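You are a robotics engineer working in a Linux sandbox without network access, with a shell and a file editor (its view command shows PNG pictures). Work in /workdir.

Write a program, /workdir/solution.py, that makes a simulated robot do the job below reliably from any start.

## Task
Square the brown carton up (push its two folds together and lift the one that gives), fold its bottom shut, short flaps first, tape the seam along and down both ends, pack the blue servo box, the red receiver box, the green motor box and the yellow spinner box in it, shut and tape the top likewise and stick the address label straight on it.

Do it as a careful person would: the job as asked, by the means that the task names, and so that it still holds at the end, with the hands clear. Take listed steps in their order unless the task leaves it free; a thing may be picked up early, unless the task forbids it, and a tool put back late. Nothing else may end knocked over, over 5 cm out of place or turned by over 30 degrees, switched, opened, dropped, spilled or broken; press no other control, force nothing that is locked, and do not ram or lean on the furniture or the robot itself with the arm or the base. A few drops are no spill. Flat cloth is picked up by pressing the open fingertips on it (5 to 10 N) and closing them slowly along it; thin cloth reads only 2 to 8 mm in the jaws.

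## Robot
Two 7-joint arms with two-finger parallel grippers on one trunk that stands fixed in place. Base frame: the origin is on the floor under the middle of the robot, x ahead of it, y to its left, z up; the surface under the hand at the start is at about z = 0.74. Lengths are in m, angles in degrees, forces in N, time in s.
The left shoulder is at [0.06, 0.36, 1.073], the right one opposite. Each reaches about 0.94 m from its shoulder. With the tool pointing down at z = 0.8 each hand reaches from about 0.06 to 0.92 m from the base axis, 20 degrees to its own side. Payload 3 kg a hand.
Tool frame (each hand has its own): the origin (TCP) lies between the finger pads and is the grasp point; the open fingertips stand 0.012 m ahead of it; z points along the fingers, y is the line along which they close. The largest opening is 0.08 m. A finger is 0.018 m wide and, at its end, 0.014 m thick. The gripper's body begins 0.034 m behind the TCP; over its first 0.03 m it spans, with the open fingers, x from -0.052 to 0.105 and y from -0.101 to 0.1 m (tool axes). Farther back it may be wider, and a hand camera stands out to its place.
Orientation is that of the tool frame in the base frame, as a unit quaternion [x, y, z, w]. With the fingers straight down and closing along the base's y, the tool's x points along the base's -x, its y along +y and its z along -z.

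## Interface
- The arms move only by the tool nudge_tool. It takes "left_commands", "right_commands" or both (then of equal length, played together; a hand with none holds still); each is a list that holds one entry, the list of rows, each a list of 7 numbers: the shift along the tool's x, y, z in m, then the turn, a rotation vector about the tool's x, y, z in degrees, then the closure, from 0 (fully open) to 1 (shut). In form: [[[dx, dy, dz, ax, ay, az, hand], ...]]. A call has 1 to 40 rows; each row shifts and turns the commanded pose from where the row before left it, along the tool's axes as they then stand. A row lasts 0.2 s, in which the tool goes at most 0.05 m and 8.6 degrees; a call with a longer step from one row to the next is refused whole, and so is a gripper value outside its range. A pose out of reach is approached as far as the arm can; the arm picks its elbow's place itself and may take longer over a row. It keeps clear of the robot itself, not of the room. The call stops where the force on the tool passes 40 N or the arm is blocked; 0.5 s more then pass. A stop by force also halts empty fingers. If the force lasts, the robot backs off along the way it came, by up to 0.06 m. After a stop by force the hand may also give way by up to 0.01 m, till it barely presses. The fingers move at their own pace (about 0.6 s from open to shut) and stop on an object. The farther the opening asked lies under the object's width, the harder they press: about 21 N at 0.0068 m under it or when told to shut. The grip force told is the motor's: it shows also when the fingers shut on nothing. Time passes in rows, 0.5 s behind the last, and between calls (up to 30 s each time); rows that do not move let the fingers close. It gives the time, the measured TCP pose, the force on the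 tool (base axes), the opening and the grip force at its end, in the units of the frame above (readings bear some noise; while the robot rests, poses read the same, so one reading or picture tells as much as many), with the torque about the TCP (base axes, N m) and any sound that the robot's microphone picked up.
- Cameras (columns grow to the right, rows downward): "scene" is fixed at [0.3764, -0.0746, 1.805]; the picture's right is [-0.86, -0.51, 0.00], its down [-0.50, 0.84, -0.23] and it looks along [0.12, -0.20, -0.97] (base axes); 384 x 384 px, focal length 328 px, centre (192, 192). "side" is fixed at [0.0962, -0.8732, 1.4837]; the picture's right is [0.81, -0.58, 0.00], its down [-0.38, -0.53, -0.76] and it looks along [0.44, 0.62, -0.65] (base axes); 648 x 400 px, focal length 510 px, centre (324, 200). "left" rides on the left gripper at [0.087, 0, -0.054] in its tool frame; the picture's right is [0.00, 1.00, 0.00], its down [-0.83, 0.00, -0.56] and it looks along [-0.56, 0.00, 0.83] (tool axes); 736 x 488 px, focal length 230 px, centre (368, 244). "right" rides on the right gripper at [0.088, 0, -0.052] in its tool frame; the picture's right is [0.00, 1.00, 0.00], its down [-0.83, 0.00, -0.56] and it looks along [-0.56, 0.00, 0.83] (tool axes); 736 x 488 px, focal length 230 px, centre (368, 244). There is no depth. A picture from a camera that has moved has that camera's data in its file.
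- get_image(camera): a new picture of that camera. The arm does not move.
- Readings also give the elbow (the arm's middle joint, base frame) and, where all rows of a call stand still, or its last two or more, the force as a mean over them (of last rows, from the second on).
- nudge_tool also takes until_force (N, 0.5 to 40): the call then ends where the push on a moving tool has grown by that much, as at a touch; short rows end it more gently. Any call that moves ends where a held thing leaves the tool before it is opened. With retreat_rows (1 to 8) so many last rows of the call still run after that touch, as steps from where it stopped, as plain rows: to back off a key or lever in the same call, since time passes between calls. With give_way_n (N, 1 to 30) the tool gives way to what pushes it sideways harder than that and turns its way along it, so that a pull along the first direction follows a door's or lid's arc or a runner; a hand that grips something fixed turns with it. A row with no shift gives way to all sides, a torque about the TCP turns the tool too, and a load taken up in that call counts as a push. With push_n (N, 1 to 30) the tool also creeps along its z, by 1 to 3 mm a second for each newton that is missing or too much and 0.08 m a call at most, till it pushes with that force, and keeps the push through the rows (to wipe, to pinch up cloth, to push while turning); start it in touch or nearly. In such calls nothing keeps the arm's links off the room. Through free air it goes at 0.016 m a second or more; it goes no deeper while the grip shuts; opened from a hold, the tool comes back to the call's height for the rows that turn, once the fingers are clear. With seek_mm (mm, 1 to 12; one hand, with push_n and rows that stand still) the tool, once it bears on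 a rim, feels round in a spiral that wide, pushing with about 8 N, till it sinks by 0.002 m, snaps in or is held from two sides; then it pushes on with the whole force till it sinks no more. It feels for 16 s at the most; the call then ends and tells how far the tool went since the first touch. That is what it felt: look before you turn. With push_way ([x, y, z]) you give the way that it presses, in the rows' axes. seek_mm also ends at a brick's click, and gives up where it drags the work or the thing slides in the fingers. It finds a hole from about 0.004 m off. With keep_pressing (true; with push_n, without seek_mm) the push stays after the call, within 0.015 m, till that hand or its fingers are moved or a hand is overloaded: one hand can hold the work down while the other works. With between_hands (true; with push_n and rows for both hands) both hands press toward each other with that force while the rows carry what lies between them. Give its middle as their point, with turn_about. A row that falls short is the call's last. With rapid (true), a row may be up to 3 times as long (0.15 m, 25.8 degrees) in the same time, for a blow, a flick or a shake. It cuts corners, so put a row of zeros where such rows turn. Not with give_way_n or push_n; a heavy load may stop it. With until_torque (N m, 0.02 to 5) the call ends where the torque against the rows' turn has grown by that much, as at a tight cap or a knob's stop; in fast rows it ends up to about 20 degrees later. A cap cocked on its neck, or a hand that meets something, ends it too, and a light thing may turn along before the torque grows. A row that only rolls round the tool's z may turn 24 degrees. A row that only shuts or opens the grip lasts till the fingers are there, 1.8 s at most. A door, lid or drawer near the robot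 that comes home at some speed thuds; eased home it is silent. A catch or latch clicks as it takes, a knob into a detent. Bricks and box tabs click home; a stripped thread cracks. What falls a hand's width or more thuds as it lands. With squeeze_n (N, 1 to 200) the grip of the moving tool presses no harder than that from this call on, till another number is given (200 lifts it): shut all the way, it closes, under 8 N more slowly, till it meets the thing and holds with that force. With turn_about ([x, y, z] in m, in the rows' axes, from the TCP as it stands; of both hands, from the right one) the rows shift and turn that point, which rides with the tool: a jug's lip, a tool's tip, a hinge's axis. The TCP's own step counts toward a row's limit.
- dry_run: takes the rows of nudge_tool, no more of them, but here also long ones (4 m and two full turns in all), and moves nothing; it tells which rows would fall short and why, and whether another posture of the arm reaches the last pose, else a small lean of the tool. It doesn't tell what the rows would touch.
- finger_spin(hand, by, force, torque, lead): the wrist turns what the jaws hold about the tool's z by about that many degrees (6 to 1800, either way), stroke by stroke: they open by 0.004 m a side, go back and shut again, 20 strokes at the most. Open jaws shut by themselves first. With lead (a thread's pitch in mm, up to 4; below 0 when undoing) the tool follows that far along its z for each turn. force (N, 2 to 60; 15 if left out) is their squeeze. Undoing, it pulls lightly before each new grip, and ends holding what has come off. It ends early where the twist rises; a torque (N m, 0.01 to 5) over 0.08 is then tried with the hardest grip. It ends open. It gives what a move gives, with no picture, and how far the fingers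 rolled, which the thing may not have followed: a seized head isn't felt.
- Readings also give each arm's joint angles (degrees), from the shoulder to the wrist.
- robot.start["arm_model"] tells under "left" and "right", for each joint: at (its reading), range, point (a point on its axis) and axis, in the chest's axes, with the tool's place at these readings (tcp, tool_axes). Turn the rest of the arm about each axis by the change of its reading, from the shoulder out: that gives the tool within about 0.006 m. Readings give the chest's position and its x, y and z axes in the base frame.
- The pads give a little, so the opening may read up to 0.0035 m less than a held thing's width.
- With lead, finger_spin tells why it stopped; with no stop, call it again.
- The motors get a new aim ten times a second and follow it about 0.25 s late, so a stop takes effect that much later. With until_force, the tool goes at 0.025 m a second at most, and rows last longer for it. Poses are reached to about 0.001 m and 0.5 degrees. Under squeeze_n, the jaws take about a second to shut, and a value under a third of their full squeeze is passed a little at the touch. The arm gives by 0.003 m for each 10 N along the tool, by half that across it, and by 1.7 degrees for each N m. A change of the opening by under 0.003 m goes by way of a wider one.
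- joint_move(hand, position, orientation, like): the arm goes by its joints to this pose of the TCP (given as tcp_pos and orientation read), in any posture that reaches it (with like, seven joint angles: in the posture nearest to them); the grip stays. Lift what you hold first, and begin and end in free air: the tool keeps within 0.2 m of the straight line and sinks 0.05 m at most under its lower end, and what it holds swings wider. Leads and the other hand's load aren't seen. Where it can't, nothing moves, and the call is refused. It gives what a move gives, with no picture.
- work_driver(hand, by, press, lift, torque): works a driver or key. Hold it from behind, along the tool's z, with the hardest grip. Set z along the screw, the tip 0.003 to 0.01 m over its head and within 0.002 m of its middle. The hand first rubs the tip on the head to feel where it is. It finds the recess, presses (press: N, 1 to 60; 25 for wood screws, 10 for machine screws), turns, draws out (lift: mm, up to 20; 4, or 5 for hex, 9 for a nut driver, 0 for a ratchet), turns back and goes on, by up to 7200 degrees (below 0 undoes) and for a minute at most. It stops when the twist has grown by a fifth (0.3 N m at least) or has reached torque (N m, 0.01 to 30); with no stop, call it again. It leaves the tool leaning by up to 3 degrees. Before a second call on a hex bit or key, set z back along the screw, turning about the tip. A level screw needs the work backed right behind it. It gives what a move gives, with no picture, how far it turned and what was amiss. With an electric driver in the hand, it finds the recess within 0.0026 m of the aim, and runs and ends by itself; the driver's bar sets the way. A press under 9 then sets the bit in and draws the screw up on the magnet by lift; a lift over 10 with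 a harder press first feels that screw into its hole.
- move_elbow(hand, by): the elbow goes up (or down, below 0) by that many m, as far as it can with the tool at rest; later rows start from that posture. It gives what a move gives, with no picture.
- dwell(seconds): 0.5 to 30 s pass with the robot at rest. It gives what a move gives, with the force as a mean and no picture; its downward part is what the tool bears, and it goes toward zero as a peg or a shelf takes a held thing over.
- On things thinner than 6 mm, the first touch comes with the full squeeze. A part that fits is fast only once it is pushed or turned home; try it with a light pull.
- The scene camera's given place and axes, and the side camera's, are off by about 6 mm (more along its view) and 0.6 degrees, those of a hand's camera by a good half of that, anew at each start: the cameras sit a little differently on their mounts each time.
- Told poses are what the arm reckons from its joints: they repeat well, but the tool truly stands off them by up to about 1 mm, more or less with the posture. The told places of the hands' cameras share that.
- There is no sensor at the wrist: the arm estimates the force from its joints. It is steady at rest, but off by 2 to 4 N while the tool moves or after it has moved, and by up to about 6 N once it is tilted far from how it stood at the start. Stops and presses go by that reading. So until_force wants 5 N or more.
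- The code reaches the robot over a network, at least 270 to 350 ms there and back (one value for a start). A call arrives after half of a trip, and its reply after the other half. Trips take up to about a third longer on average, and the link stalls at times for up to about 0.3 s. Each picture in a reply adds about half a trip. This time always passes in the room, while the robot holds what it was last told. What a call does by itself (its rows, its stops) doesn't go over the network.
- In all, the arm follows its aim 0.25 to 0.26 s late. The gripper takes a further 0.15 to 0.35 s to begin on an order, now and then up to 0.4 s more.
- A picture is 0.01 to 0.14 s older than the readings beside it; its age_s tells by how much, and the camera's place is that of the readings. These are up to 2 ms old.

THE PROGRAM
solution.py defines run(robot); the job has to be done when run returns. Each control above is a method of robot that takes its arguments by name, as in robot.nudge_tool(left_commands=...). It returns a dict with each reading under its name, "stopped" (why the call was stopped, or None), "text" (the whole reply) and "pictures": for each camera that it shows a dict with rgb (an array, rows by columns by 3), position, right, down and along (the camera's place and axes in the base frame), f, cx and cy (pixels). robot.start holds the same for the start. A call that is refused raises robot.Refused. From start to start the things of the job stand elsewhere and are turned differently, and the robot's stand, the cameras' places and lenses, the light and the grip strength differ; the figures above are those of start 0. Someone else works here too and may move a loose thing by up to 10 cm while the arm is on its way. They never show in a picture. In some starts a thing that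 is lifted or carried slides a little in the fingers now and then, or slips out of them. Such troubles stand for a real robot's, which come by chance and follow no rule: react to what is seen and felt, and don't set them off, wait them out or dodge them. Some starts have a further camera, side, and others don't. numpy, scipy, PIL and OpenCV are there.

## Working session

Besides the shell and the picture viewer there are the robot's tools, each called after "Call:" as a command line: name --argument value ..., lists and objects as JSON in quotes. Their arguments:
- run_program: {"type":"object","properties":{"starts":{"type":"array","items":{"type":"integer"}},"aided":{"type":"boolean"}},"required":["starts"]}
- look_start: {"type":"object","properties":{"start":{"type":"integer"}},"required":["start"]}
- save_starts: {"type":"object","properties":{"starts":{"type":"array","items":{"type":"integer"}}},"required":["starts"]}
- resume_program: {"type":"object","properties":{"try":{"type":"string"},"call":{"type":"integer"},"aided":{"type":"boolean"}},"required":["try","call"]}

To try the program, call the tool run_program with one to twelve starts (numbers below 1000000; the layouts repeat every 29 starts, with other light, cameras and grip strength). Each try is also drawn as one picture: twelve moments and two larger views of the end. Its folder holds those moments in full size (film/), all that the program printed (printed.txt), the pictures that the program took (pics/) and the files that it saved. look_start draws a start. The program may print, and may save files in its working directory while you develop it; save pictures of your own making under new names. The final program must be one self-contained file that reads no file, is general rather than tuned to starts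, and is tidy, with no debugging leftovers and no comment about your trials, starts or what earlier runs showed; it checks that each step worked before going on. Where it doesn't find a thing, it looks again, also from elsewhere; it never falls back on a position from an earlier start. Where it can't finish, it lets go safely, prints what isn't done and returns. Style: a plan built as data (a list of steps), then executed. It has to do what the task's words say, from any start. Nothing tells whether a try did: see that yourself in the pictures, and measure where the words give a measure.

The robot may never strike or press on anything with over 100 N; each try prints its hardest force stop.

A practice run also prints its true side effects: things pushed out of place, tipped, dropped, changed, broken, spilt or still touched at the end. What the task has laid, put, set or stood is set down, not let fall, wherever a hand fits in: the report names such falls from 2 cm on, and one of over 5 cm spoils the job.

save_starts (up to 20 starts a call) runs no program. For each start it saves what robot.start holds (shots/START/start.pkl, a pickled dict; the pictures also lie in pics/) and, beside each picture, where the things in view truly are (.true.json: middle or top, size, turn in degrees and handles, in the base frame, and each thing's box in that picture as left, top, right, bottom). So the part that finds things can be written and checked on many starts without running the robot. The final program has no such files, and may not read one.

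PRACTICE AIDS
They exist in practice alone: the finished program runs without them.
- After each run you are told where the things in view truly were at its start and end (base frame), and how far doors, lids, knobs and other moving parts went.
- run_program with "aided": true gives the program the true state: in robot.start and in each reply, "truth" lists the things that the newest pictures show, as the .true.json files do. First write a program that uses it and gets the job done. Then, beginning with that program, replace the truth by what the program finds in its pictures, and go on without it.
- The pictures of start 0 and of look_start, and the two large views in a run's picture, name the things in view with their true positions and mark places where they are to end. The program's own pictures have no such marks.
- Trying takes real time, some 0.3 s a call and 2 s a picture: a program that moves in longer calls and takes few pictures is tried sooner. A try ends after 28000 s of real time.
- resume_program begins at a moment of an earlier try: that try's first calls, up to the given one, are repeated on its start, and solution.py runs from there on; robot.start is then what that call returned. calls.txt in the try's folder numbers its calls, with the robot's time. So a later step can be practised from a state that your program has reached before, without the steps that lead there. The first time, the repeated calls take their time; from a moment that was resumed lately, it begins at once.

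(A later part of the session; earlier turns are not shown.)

```bash
cd /workdir; sed -n 331,620p src/p6*.py; cat src/p7*.py
```

```text
        self.confirm_carton(*HANDS)
        self.arms.pair(site, [outside] + [on_long_flaps(middle, a) for a in ramp(first, 95, 5)], pace=0.03)
        return site

    def fold_long_flaps(self):
        site, middle = self.shut_long_flaps(), self.carton.middle
        self.arms.wait(6)
        way = [on_long_flaps(middle, a) for a in ramp(90, 30, 5)]
        self.arms.pair(site, way + [[moved(pose, Z * 0.06) for pose in way[-1]]])
        self.carton.angles[2:] = 45
        self.see_carton()
        require(min(self.carton.angles[2:]) > 25, "the long flaps didn't stay down")

    def shift_carton(self, stage, extra=lambda sites: 0):
        """If the carton stands badly for the next work, take it between both hands to a better site."""
        arms, stage, site = self.arms, self.stages[stage], self.carton.site
        goal = stage.best_site(self.bench, extra)
        if stage.cost(self.bench, site) + extra(site[None]) < stage.cost(self.bench, goal) + extra(goal[None]) + 0.035:
            return
        z, half = self.carton.middle + 0.015, WIDTH - 0.0012
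        self.reach(site, *clamp(z + 0.15, WIDTH + 0.05, 40, 90))
        self.confirm_carton(*HANDS)
        arms.pair(site, [clamp(z + 0.02, WIDTH + 0.03, 28, 90), clamp(z, WIDTH + 0.008, 28, 90)], pace=0.025)
        arms.pair(site, [clamp(z, half, 28, 90), clamp(z + 0.004, half, 28, 90)], pace=0.003)
        self.carry([(between_site, clamp(z + 0.004, half, 28, 90)) for between_site in np.linspace(site, goal, 6)], pace=0.008, degrees=2)
        arms.pair(goal, [clamp(z, half, 28, 90), clamp(z, WIDTH + 0.008, 28, 90)], pace=0.003)
        arms.pair(goal, [clamp(z + 0.02, WIDTH + 0.04, 28, 90), clamp(z + 0.15, WIDTH + 0.05, 45, 90)], pace=0.025)
        self.carton.site = goal
        self.see_carton()

    def turn_over(self):
        if self.carton.middle == ON_BOTTOM:
            return
        arms, site, goal = self.arms, self.carton.site, self.sites["top up"]
        z, end, half = ON_FLAPS - 0.015, ON_BOTTOM + 0.0155, WIDTH - 0.0012
        self.reach(site, *clamp(z + 0.2, WIDTH + 0.08, 70, 0))
        arms.pair(site, [clamp(z + 0.2, WIDTH + 0.08, 40, -45), clamp(z + 0.15, WIDTH + 0.04, 35, -90)])
        self.confirm_carton(*HANDS)
        arms.pair(site, [clamp(z, WIDTH + 0.022, 35, -90), clamp(z, WIDTH + 0.007, 35, -90)], pace=0.025)
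        arms.pair(site, [clamp(z, half, 35, -90)], pace=0.004)
        arms.pair(site, [clamp(z + 0.03, half, 35, -90), clamp(z + 0.11, half, 10, -90)], pace=0.01, degrees=3)
        self.carry([(between_site, clamp(z + 0.11, half, 10, roll))
                    for between_site, roll in zip(np.linspace(site, goal, 29), np.linspace(-90, 90, 29))])
        arms.pair(goal, [clamp(end + 0.08, half, 28, 90), clamp(end + 0.01, half, 28, 90)], pace=0.01, degrees=3)
        arms.pair(goal, [clamp(end, half, 28, 90), clamp(end, WIDTH + 0.007, 28, 90)], pace=0.004)
        arms.pair(goal, [clamp(end + 0.02, WIDTH + 0.04, 28, 90), clamp(end + 0.2, WIDTH + 0.06, 50, 90)], pace=0.02)
        self.carton = Carton(goal, ON_BOTTOM, (0, 0, 0, 0))
        self.see_carton()

    def spread_long_flaps(self):
        """Bend the long flaps outward, to make way for the hand."""
        arms, site = self.arms, self.carton.site
        first = max(self.carton.angles[2:]) + 8
        self.reach(site, *(moved(pose, Z * 0.06) for pose in in_long_flaps(first, 0.004)))
        self.confirm_carton(*HANDS)
        arms.pair(site, [in_long_flaps(first, 0.004)] + [in_long_flaps(a) for a in ramp(first, -125, 5)], pace=0.02)
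        arms.wait(2)
        arms.pair(site, [in_long_flaps(a) for a in ramp(-115, -55, 10)] + [[moved(pose, Z * 0.08) for pose in in_long_flaps(-55)]])
        self.carton.angles[2:] = -60
        self.see_carton()
        require(max(self.carton.angles[2:]) < -40, "the long flaps didn't stay spread")

    def bend_short_flaps(self, folding, ends, hold):
        """Top up: the left hand holds the carton down while the right one bends each short flap to its angle."""
        arms, site = self.arms, self.carton.site
        self.reach(site, left=on_rim(0.09), opening=0 if folding else 0.08)
        self.confirm_carton("left")
        arms.move(left=placed(site, [on_rim(0.008)]), pace=0.02)
        arms.move(left=placed(site, [on_rim(-0.007)]), pace=0.004)
        arms.opening["right"] = 0
        for inward, angle, end in zip((X, -X), self.carton.angles, ends):
            first = angle - 10 if folding else angle + 6
            start = on_short_flap(inward, first, folding, 0.005)
            arms.travel(self.ceiling(), right=placed(site, [moved(start, Z * 0.04)])[0])
            arms.move(right=placed(site, [start] + [on_short_flap(inward, a, folding) for a in ramp(first, end, 5)]), pace=0.02)
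            arms.wait(hold)
            back = [on_short_flap(inward, a, folding) for a in ramp(end, 85 if folding else -15, 7)]
            arms.move(right=placed(site, back + [moved(back[-1], Z * 0.06)]))
        arms.move(left=placed(site, [on_rim(0.04)]), pace=0.02)

    def spread_short_flaps(self):
        self.bend_short_flaps(False, (-75, -25), 0.5)
        self.carton.angles[:2] = -35, -10
        self.see_carton()
        require(max(self.carton.angles[:2]) < 3, "the short flaps didn't stay spread")

    def fold_top_short_flaps(self):
        self.see_carton()
        self.bend_short_flaps(True, (155, 155), 4)
        self.carton.angles[:2] = 88
        self.see_carton()
        require(min(self.carton.angles[:2]) > 60, "the short flaps didn't stay down")

    # ---- tape and label

    def grip_gun(self, pose):
        """Close the right hand on the gun's handle, at this pose of the gun's frame."""
        arms, gun = self.arms, self.bench.gun
        arms.opening["right"] = 0.056
        arms.travel(self.ceiling(), right=placed(gun.site, [moved(pose, Z * 0.16)])[0])
        gun.site = self.home_in("tape gun", "right", "gun", gun_shape(gun.side), gun.site, lambda site: placed(site, [pose])[0], (0.06, 0))
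        require(abs(arms.grip("right", 0) - 0.021) < 0.006, "the tape gun isn't gripped")

    def turn_gun_over(self):
        """The gun lies on its wrong side: raise it by the end of its handle, and lay it down the other way."""
        arms, bench = self.arms, self.bench
        goal = bench.spot_for_gun(self.carton.solids())
        self.grip_gun(by_gun_end(-1, 0))
        raising = placed(bench.gun.site, [by_gun_end(-1, angle) for angle in ramp(0, 90, 6)])
        arms.go("right", *(within_reach("right", pose, -0.01) for pose in raising), pace=0.012)
        arms.travel(TABLE + 0.29, right=placed(goal, [by_gun_end(1, 90, 0.015)])[0], pace=0.02, degrees=5)
        arms.go("right", *placed(goal, [by_gun_end(1, angle, -0.001) for angle in ramp(90, 0, 6)]), pace=0.012)
        arms.grip("right", 0.056)
        arms.shift("right", Z * 0.1, pace=0.02)
        bench.gun = self.locate("tape gun", self.look_over(goal, 1.05), lambda seen: find_gun(seen, bench), self.carton)
        require(bench.gun.side > 0, "the tape gun still lies on its wrong side")

    def take_gun(self):
        """Gives the corners of the gun's handle in the tool's frame."""
        self.grip_gun(with_gun(Z * GUN_Z, np.eye(3)))
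        self.gun_home = self.gun_home or Gun(self.bench.gun.site)
        self.laden, self.put_down = ("right",), self.return_gun
        handle = (block(*GUN_HANDLE) - Z * GUN_Z - GUN_GRASP) @ DOWN
        (shift, turned), _ = self.eyes.slide_of("right", "red", handle)
        self.arms.shift("right", Z * 0.03, pace=0.006)
        self.arms.shift("right", Z * 0.22, pace=0.03)
        return handle @ turned.T + shift

    def return_gun(self):
        arms, rest = self.arms, placed(self.gun_home.site, [with_gun(Z * GUN_Z, np.eye(3))])[0]
        if arms.width("right") < 0.01:
            return
        arms.sweep("right", moved(arms.aim["right"], Z * lack(1.15, arms.aim["right"][0][2])), pace=0.03)
        arms.sweep("right", (vec(0.42, -0.55, 1.15), arms.aim["right"][1]), pace=0.03)
        arms.sweep("right", moved(rest, Z * 0.25), pace=0.03, degrees=6)
        arms.go("right", moved(rest, Z * 0.03), pace=0.03)
        arms.go("right", rest, pace=0.005, until_force=10)
        require(arms.width("right") > 0.01, "the tape gun slipped out")
        arms.grip("right", 0.056)
        self.bench.gun, self.gun_home, self.laden, self.put_down = self.gun_home, None, (), None
        arms.shift("right", Z * 0.15, pace=0.015)

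    def roll_tape(self, stretches, end, handle):
        """Before each stretch, a look at the handle tells how the gun has slid."""
        site, top, way = self.carton.site, self.carton.top(), []
        for stations, pace in stretches:
            require(self.arms.width("right") > 0.01, "the tape gun slipped out")
            slide, support = self.eyes.slide_of("right", "red", handle)
            way = way[-1:] + placed(site, [taping(end * (LENGTH + x), top + z, pitch) for x, z, pitch in stations])
            self.arms.go("right", *(allow_for(slide, pose) if support > 0.4 else pose for pose in way), pace=pace, degrees=3.5)

    def tape(self, stage):
        """The left hand holds the flaps shut; the gun runs up the far end, along the seam and down the near end."""
        arms, top = self.arms, self.carton.top()
        if self.bench.gun.side < 0:
            self.reach((0, 0, 0))
            self.turn_gun_over()
        if min(self.carton.angles[2:]) > 70 and self.is_taped():
            if self.gun_home:
                self.take_gun()
                self.return_gun()
            return
        self.shift_carton(stage)
        site = self.carton.site
        self.shut_long_flaps(0.065)
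        arms.shift("left", Z * 0.009)
        arms.opening["left"] = 0.024
        arms.move(left=placed(site, [over_seam(top, 0.007)]), pace=0.012)
        arms.move(left=placed(site, [over_seam(top, -0.005)]), pace=0.004)
        arms.shift("right", Z * 0.03)
        self.carton.angles[:] = 90
        handle = self.take_gun()
        arms.sweep("right", placed(site, [taping(LENGTH + 0.035, top + 0.11, 100)])[0], pace=0.03, degrees=5)
        self.roll_tape(UP_FAR_END, 1, handle)
        arms.move(left=placed(site, [over_seam(top, 0.045), moved(over_seam(top, 0.065), Y * 0.08)]), pace=0.02)
        arms.opening["left"] = 0
        arms.move(left=placed(site, [beside_seam(top, 0.05, 0.03), beside_seam(top, 0.01)]), pace=0.02)
        arms.move(left=placed(site, [beside_seam(top, -0.005)]), pace=0.005)
        self.roll_tape(DOWN_NEAR_END, -1, handle)
        arms.move(left=placed(site, [beside_seam(top, 0.03, 0.02), beside_seam(top, 0.15, 0.15)]), pace=0.02)
        self.return_gun()
        self.see_carton()
        require(self.is_taped(), "the tape doesn't cover the seam and both ends")

    def is_taped(self):
        seam, *ends = tape_cover(self.look_from(**dict(zip(HANDS, placed(self.carton.site, at_ends(self.carton.top()))))), self.carton)
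        return seam > 0.9 and min(ends) > 0.85

    def take_label(self):
        arms, feeder = self.arms, self.bench.feeder
        hand = np.vstack([hand_points(pose, 0.03) for pose in placed(feeder.site, [at_label(ahead, 0.008) for ahead in (0, -0.025)])])
        self.shift_carton("label", lambda sites: np.array([
            12 * lack(0.008, clearance(hand, Carton(site, ON_BOTTOM, (90,) * 4).solids()[:1])) for site in sites]))
        self.reach(feeder.site, right=at_label(-0.03, 0.09), opening=0.032)
        site, support = fit(self.eyes.look("right"), "paper", standing(label_shape), feeder.site, (0.004, 0.004, 2), (6, 4, 3, 3))
        require(support > 0.4, "the label isn't where it was")
        arms.move(right=placed(site, [at_label(-0.025, 0.006)]), pace=0.02)
        arms.move(right=placed(site, [at_label(0, 0.006), at_label(0, 0.002)]), pace=0.005)
        arms.grip("right", 0)
        self.laden = ("right",)
        arms.move(right=placed(site, [at_label(-0.003, 0.02)]), pace=0.004)
        arms.move(right=placed(site, [at_label(-0.01, 0.1)]), pace=0.008)
        self.eyes.look("right")

    def stick_label(self):
        """Lay the label down from its far end on; the left fingers hold it while the right ones let go, and press it on."""
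        arms, site = self.arms, self.carton.site
        arms.travel(TABLE + 0.28, right=placed(site, [moved(laying(51), Z * 0.1)])[0], pace=0.025, degrees=6)
        self.confirm_carton("right")
        arms.move(right=placed(site, [moved(laying(51), Z * 0.04)]), pace=0.015)
        arms.move(right=placed(site, [laying(a) for a in ramp(51, 13, 6)]), pace=0.005)
        self.laden, arms.opening["left"] = (), 0
        arms.travel(self.ceiling(), left=placed(site, [moved(on_label(0.015, 0.05), Y * 0.1)])[0])
        arms.move(left=placed(site, [on_label(0.015, 0.03)]), pace=0.02)
        arms.move(left=placed(site, [on_label(0.015, -0.003)]), pace=0.005)
        arms.grip("right", 0.012)
        arms.move(right=placed(site, [moved(laying(13, 50), vec(-0.028, 0, 0.008))]), pace=0.002, degrees=3)
        arms.move(right=placed(site, [moved(laying(13, 50), vec(-0.035, 0, 0.06))]), pace=0.008)
        arms.travel(TABLE + 0.25, right=PARK["right"])
        presses = [on_label(along, up) for along in (0.05, 0.08, 0.1) for up in (0.025, -0.003, 0.025)]
        arms.move(left=placed(site, [on_label(0.015, 0.025)] + presses), pace=0.006)
        self.see_carton()

    # ---- after a setback, and at the end

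    def clear_hands(self):
        self.reach((0, 0, 0))

    def draw_off(self, hands):
        arms = self.arms
        for hand in hands:
            arms.grip(hand, min(arms.width(hand) + 0.02, 0.08) if arms.width(hand) > 0.001 else 0.004)
        if hands:
            arms.move(**{hand: [backed(arms.aim[hand], 0.03)] for hand in hands}, pace=0.01)
            arms.travel(self.ceiling() + 0.04, **{hand: PARK[hand] for hand in hands})

    def let_go(self):
        """Draw the hands off the work, and put down what they hold, unless it is the label."""
        laden = self.laden
        self.arms.wait(1)
        self.draw_off([hand for hand in HANDS if hand not in laden])
        if self.put_down:
            self.put_down()
            self.laden, self.put_down = (), None
            self.draw_off(laden)

    def recover(self):
        """Let go, and look at everything anew."""
        self.let_go()
        if self.carton:
            self.see_carton()
        if self.carton and not self.laden:
            self.take_stock()


# After a setback, the work goes back by so many steps.
Step = namedtuple("Step", "name action arguments back", defaults=((), 0))

PLAN = [
    Step("find the things", Job.take_stock),
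    Step("make room", Job.make_room),
    Step("bring the flat carton into reach", Job.slide_carton, back=1),
    Step("square the carton up", Job.square_up, back=2),
    Step("stand it bottom up", Job.stand_up),
    Step("fold the bottom's short flaps", Job.fold_bottom_short_flaps),
    Step("turn it lengthwise", Job.turn_lengthwise),
    Step("fold the bottom's long flaps", Job.fold_long_flaps),
    Step("tape the bottom", Job.tape, ["bottom up"]),
    Step("turn the carton over", Job.turn_over),
    Step("spread the top's long flaps", Job.spread_long_flaps),
    Step("spread the top's short flaps", Job.spread_short_flaps),
    Step("pack the blue servo box", Job.pack, ["blue"]),
    Step("pack the red receiver box", Job.pack, ["red"]),
    Step("pack the green motor box", Job.pack, ["green"]),
    Step("pack the yellow spinner box", Job.pack, ["yellow"]),
    Step("fold the top's short flaps", Job.fold_top_short_flaps),
    Step("fold the top's long flaps", Job.fold_long_flaps),
    Step("tape the top", Job.tape, ["top up"]),
    Step("take the label", Job.take_label),
    Step("stick the label on", Job.stick_label),
    Step("clear the hands", Job.clear_hands),
]
ATTEMPTS = 5


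def attempt(robot, name, action, *arguments):
    """Tells whether the action went through."""
    try:
        action(*arguments)
        return True
    except (Trouble, robot.Refused, ValueError) as trouble:
        print(f"While trying to {name}: {trouble}")
        return False


def run(robot):
    job, index, settled, setbacks = Job(robot), 0, True, [0] * len(PLAN)
    while index < len(PLAN) and max(setbacks) < ATTEMPTS:
        step = PLAN[index]
        if not settled:
            settled = attempt(robot, "find the things again", job.recover)
            setbacks[index] += not settled
        elif attempt(robot, step.name, step.action, job, *step.arguments):
            index += 1
        else:
            setbacks[index] += 1
            index, settled = index - step.back, False
    if index < len(PLAN):
        attempt(robot, "let go", job.let_go)
        print("Not done: " + "; ".join(step.name for step in PLAN[index:]))
    else:
        print("The carton is packed, taped and labelled.")
```

```bash
cd /workdir; cat dev/wrap.py dev/build.py dev/lg dev/exp.py; cat /tmp/w/ed.py /tmp/w/ld.py /tmp/w/sh.py
```

```text
# ================================================================ development wrapper
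import pickle, sys, os, time, json
CONF = json.loads('@CONF@')
LOG = open('log.txt', 'w', buffering=1)
def log(*a): print(*a, file=LOG)
def mm(v, k=1000, d=0): return ",".join(f"{x*k:.{d}f}" for x in v)
def thing(T, name): return next((t for t in T or [] if t['name'] == name), None)

SEEN = {}
def brief(T):
    out = ''
    for s, key in brief_all(T):
        if SEEN.get(key) != s.replace('-0 ', '0 '): out += s
        SEEN[key] = s.replace('-0 ', '0 ')
    return out

def brief_all(T):
    for t in sorted(T or [], key=lambda t: t['name']):
        n = t['name']; s = ''
        if n == 'brown carton': s += f"C[{mm(t['centre'])} y{t['yaw']:.0f} t{t['tilt']}] "
        elif n.startswith('brown carton') and 'now' in t:
            w = n.split()[2:]; s += w[0][0].upper() + w[1][0] + f"={t['now']:.0f} "
        elif 'centre' in t and (n.endswith(' box') or 'gun' in n or 'label' in n):
            s += f"{'gun' if 'gun' in n else n[:3]}[{mm(t['centre'])} y{t.get('yaw', 0):.0f} t{t.get('tilt')}] "
        yield s, n

class Spy:
    def __init__(self, robot):
        self.robot, self.start, self.Refused, self.n, self.truth, self.last = robot, robot.start, robot.Refused, 0, robot.start.get('truth'), robot.start
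        self.shots, self.peak = [], 0
    def __getattr__(self, name):
        def call(**k):
            self.n += 1
            r = getattr(self.robot, name)(**k)
            self.truth = r.get('truth', self.truth)
            who = next((f.f_code.co_name + ':' + str(f.f_lineno) for f in frames() if isinstance(f.f_locals.get('self'), Job) and f.f_code.co_name not in ('reach', 'carry', 'roll_tape', 'look_from')), '')
            s = f"[{self.n}] {name[:5]} {who}"
            if name == 'get_image':
                self.shots.append(dict(n=self.n, hand=k['camera'], shot=r['pictures'][k['camera']], who=who, truth=r.get('truth'), reading={a: b for a, b in self.last.items() if a not in ('pictures', 'truth', 'arm_model', 'text')}))
            elif 'clock' in r:
                self.last = r
                s += f" t{r['clock']:.0f}"
                for h in HANDS:
                    if name != 'nudge_tool' or h + '_commands' in k:
                        s += f" |{h[0].upper()} {mm(r[h+'_tcp_pos'])} F{mm(r[h+'_contact_force'],1)} w{r[h+'_width']*1000:.1f} q{mm(r[h+'_joint angles'],1)}"
                    self.peak = max(self.peak, np.linalg.norm(r[h + '_contact_force']))
                if r['stopped']: s += ' STOP ' + str(r['stopped'])
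                s += ''.join(' <' + l + '>' for l in r['text'].split('\n') if 'heard' in l or 'out of reach' in l)
            t = brief(r.get('truth'))
            if t or name != 'get_image': log(s + (' ## ' + t if t else ''))
            return r
        return call

def frames():
    f = sys._getframe(1)
    while f: yield f; f = f.f_back

def true_carton(T, like):
    f = thing(T, 'brown carton')
    if not f: return None
    if like.middle is None:
        w = thing(T, 'brown carton left wall') or thing(T, 'brown carton right wall')
        b = thing(T, 'brown carton back wall')
        angle = w['now'] if w and 'left' in w['name'] else 180 - b['now'] if b else like.angles[0]
        return Carton((*f['centre'][:2], wrap(f['yaw'] + 90)), None, [angle])
    other = thing(T, 'brown carton back wall') or thing(T, 'brown carton inside')
    if not other: return None
    a = turn(Z, f['yaw']) @ Y
    c = (vec(*f['centre']) + other['centre']) / 2 if 'centre' in other else vec(*f['centre']) + a * np.sign(a @ (vec(*other['top']) - f['centre'])) * WIDTH
    site = vec(c[0], c[1], like.site[2] + wrap(f['yaw'] - like.site[2], 180))
    angles = like.angles.copy()
    for t in T:
        if t['name'].startswith('brown carton') and t['name'].endswith('flap') and t['pivot'][2] > c[2]:
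            d = turn(Z, site[2]).T @ (vec(*t['pivot']) - c)
            angles[int(d[0] > 0) if abs(d[0]) > abs(d[1]) else 2 + int(d[1] > 0)] = t['now']
    return Carton(site, like.middle, angles)

def pack_obj(o):
    if isinstance(o, (Carton, Box, Gun, Feeder, Bench)): return ('@', type(o).__name__, {k: pack_obj(v) for k, v in vars(o).items()})
    return {k: pack_obj(v) for k, v in o.items()} if isinstance(o, dict) else o
def unpack_obj(o):
    if isinstance(o, tuple) and len(o) == 3 and isinstance(o[0], str) and o[0] == '@':
        x = object.__new__(globals()[o[1]]); vars(x).update({k: unpack_obj(v) for k, v in o[2].items()}); return x
    return {k: unpack_obj(v) for k, v in o.items()} if isinstance(o, dict) else o

def dump_state(job):
    return dict(n=job.arms.robot.n, opening=job.arms.opening, aim=job.arms.aim, mounts=job.eyes.mounts, casts=job.eyes.casts,
                job=pack_obj({k: v for k, v in vars(job).items() if k not in ('arms', 'eyes', 'stages', 'put_down')}))

def load_state(job, S):
    job.arms.robot.n = S['n']; job.arms.opening, job.arms.aim = S['opening'], S['aim']
    job.eyes.mounts, job.eyes.casts = S['mounts'], S['casts']
    if 'job' in S: return vars(job).update(unpack_obj(S['job']))
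    job.carton = Carton(**S['carton']); b = S['bench']
    job.bench = Bench(b['front'], b['mat'], b['leaflet']); job.bench.gun = Gun(b['gun']); job.bench.feeder = Feeder(b['feeder'])
    job.bench.boxes = {k: Box(**v) for k, v in b['boxes'].items()}; job.sites = S['rest']['sites']
    job.packed = {k: Box((0, 0, 0), BOXES[k]) for k in S['rest']['packed']}

_see, _stock, _seek, _fit, _cover, _attempt = Job.see_carton, Job.take_stock, Carton.seek, fit, tape_cover, attempt
def fit(*a, **k):
    v, q = _fit(*a, **k); f = sys._getframe(1)
    if f.f_code.co_name == 'slide_of': log(f"   SLIDE {a[1]} {mm(v[:2],1000,1)} {v[2]:.1f} q{q:.2f}")
    elif isinstance(f.f_locals.get('self'), Job) or sys._getframe(2).f_code.co_name == 'confirm_carton':
        log(f"   FIT {a[1]} {mm(v[:2])} {v[2]:.1f} q{q:.2f} d {mm(v[:2]-a[3][:2])} {v[2]-a[3][2]:.1f}")
    return v, q
def seek(self, *a, **k):
    c, q = _seek(self, *a, **k); seek.q = q; return c, q
def tape_cover(*a):
    r = _cover(*a); log('   TAPE', np.round(r, 2)); return r
def see(job):
    spy, belief = job.arms.robot, pickle.loads(pickle.dumps(vars(job.carton)))
    try: return _see(job)
    finally:
        c = job.carton; t = true_carton(spy.truth, c)
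        spy.shots[-1]['belief'] = belief; spy.shots[-1]['true'] = t and dict(vars(t))
        s = f"   SEE {mm(c.site[:2])} y{c.site[2]:.1f} a{mm(c.angles,1)} sk{c.skew:.0f} q{getattr(seek, 'q', 0):.2f}"
        if t:
            e = c.site - t.site; s += f" err {mm(e[:2],1000,1)} y{e[2]:.1f} true {mm(t.angles,1)}" + (' BAD' if np.abs(e * (1, 1, 0.0015)).max() > 0.0035 else '')
        log(s)
def stock(job):
    _stock(job); b = job.bench; f = lambda v: f"{mm(v[:2])},{v[2]:.0f}"
    log(f"   STOCK front {b.front:.3f} mat {b.mat:.3f} leaflet {b.leaflet:.3f} carton {f(job.carton.site)} gun {f(b.gun.site)} {b.gun.side} feeder {f(b.feeder.site)}",
        *(f"{k}{'*' * (k in job.packed)} {f(v.site)} h{v.size[2]*1000:.0f} z{v.base*1000:.0f}" for k, v in {**b.boxes, **job.packed}.items()))
Job.see_carton, Job.take_stock, Carton.seek = see, stock, seek
PLAN[0] = PLAN[0]._replace(action=stock)
ATTEMPTS = CONF.get('attempts', ATTEMPTS)
_run, _Job = run, Job

def run(robot):
    global attempt, Job, PLAN
    spy = Spy(robot); job = _Job(spy); first = CONF.get('step', 0); names = [s.name for s in PLAN]
    if CONF.get('resume'): load_state(job, pickle.load(open(f"/workdir/runs/{CONF['resume']}/state{first}.pkl", 'rb')))
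    PLAN = [s._replace(back=min(s.back, i)) for i, s in enumerate(PLAN[first:CONF.get('last', 99) + 1])]
    def attempt(robot, name, action, *arguments):
        index = names.index(name) if name in names else 99
        if index < 99 and not os.path.exists(f'state{index}.pkl'): pickle.dump(dump_state(job), open(f'state{index}.pkl', 'wb'))
        log(f"==== {index} {name} after call {spy.n} cpu {time.process_time():.0f}"); spy.peak = 0
        def logged(*a):
            try: action(*a)
            except Exception as e: log('   TROUBLE', repr(e)[:150]); raise
        ok = _attempt(robot, name, logged, *arguments)
        log(f"   peak {spy.peak:.0f}", {k: np.round(v, 3).tolist() for k, v in job.sites.items()} if index == 1 else '')
        return ok
    _Job.__new__ = lambda *a: job; _Job.__init__ = lambda *a: None
    try: _run(spy)
    finally:
        pickle.dump(dump_state(job), open(f'state{first + len(PLAN)}.pkl', 'wb'))
        for s in spy.shots:
            ok, png = cv2.imencode('.png', np.asarray(s['shot']['rgb'], np.uint8), [cv2.IMWRITE_PNG_COMPRESSION, 1]); s['shot'] = {**s['shot'], 'rgb': png}
        pickle.dump(dict(shots=spy.shots, mounts=job.eyes.mounts, casts=job.eyes.casts), open('shots.pkl', 'wb'))
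#!/usr/bin/env python3
"""build.py final | build.py [key=value ...]"""
import sys, glob, json, py_compile, re
src = ''.join(open(f).read() for f in sorted(glob.glob('/workdir/src/p*.py')))
open('/tmp/w/v.py', 'w').write(src)
if sys.argv[1:] != ['final']:
    conf = {k: (int(v) if v.isdigit() else v) for k, v in (a.split('=') for a in sys.argv[1:])}
    src += open('/workdir/dev/wrap.py').read().replace('@CONF@', json.dumps(conf))
    if 'resume' in conf:
        print([l for l in open(f"/workdir/runs/{conf['resume']}/log.txt") if l.startswith(f"==== {conf['step']} ")])
open('/workdir/solution.py', 'w').write(src); py_compile.compile('/workdir/solution.py', doraise=True)
#!/bin/bash
# lg RUN[:START] STEP [STEP2] : the log of these steps, shortened
r=${1/:/_start}; d=/workdir/runs/$r; [ -d $d ] || d=$(ls -d /workdir/runs/$r* | head -1); awk -v a="$2" -v b="${3:-$2}" '/^====/{on=($2>=a && $2<=b)} on' $d/log.txt | sed -E 's/ q-?[0-9]+(,-?[0-9]+){6}//g; s/ nudge / /; s/; the commanded pose is now the measured one//'
#!/usr/bin/env python3
"""exp.py TRY STEP file : dev build whose run() loads a state and calls experiment(job) of the file"""
import sys,subprocess
t,step,f=sys.argv[1:4]
subprocess.run(['/workdir/dev/build.py','attempts=1',f'resume={t}',f'step={step}'])
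s=open('/workdir/solution.py').read()+'\n'+open(f).read()+f'\nPLAN[{step}:]=[Step("experiment",experiment)]\n'
open('/workdir/solution.py','w').write(s)
def sub(f,a,b):
    f=f if f.startswith('/') else '/workdir/src/'+[n for n in __import__('os').listdir('/workdir/src') if n.startswith(f)][0]
    s=open(f).read(); assert s.count(a)==1,(f,s.count(a),a); open(f,'w').write(s.replace(a,b))
from v import *
import pickle,time,sys,os
sys.path.insert(0,'/workdir/dev')
from lay import truth
np.set_printoptions(precision=3,suppress=True,linewidth=160)
GUN={0:(0.632,-0.641,7),4:(0.608,-0.72,32),25:(0.704,-0.701,-2),27:(0.566,-0.613,-5)}
FLAT={4:dict(centre=(0.534,-0.374),yaw=-77)}
def err(a,b,per=360): return np.r_[(a[:2]-b[:2])*1000,wrap(a[2]-b[2],per)]
def load(s):
    S=pickle.load(open(f'/workdir/runs/048_start{s}/survey.pkl','rb'))
    P=[Picture(o['hand'],o['shot'],0.08,np.zeros(6)) for o in S]
    f=f'm{s}.pkl'
    if not os.path.exists(f): pickle.dump(calibrate(P),open(f,'wb'))
    m=pickle.load(open(f,'rb')); P=[Picture(o['hand'],o['shot'],0.08,m[o['hand']]) for o in S]
    for h in HANDS:
        Q=[p for p in P if p.hand==h]
        for p in Q: p.correct(m[h])
        c=table_cast(Q)
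        for p in Q: p.balance(c)
    return P,truth(s)
def draw(p,models,free=True):
    im=p.rgb.astype(np.uint8).copy()
    if free: im[(p.free-cv2.erode(p.free,np.ones((3,3))))>0]=(0,255,255)
    for m in models:
        _,_,pts=outline(p,m,3)
        for u,v in pts: im[int(round(v)),int(round(u))]=(255,0,255)
    return im
def shots(run):
    import glob
    run=run.replace(':','_start'); d=(glob.glob(f'/workdir/runs/{run}')+glob.glob(f'/workdir/runs/{run}*'))[0]
    D=pickle.load(open(d+'/shots.pkl','rb')); out=[]
    for s in D['shots']:
        sh={**s['shot'],'rgb':cv2.imdecode(s['shot']['rgb'],cv2.IMREAD_COLOR)}
        p=Picture(s['hand'],sh,s['reading'][s['hand']+'_width'],D['mounts'][s['hand']]); p.balance(D['casts'][s['hand']]); p.meta=s; out.append(p)
    return out
def thing(T,name): return next((t for t in T or [] if t['name'].startswith(name)),None)
import sys,pickle,glob,cv2,numpy as np
run=sys.argv[1]; ns=[int(a) for a in sys.argv[3:]]; cols=int(sys.argv[2])
run=run.replace(':','_start'); d=(glob.glob(f'/workdir/runs/{run}')+glob.glob(f'/workdir/runs/{run}*'))[0]; D=pickle.load(open(d+'/shots.pkl','rb'))
ims=[]
for n in ns:
    s=next(s for s in D['shots'] if s['n']==n); im=cv2.imdecode(s['shot']['rgb'],cv2.IMREAD_COLOR)[...,::-1].copy()
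    cv2.putText(im,str(n),(5,25),0,0.8,(255,0,255),2); ims.append(im)
while len(ims)%cols: ims.append(ims[0]*0)
cv2.imwrite('/tmp/w/o.png',np.vstack([np.hstack(ims[i:i+cols]) for i in range(0,len(ims),cols)]))
```

```bash
cd /workdir; dev/build.py x=1
```

```text
(no output)
```

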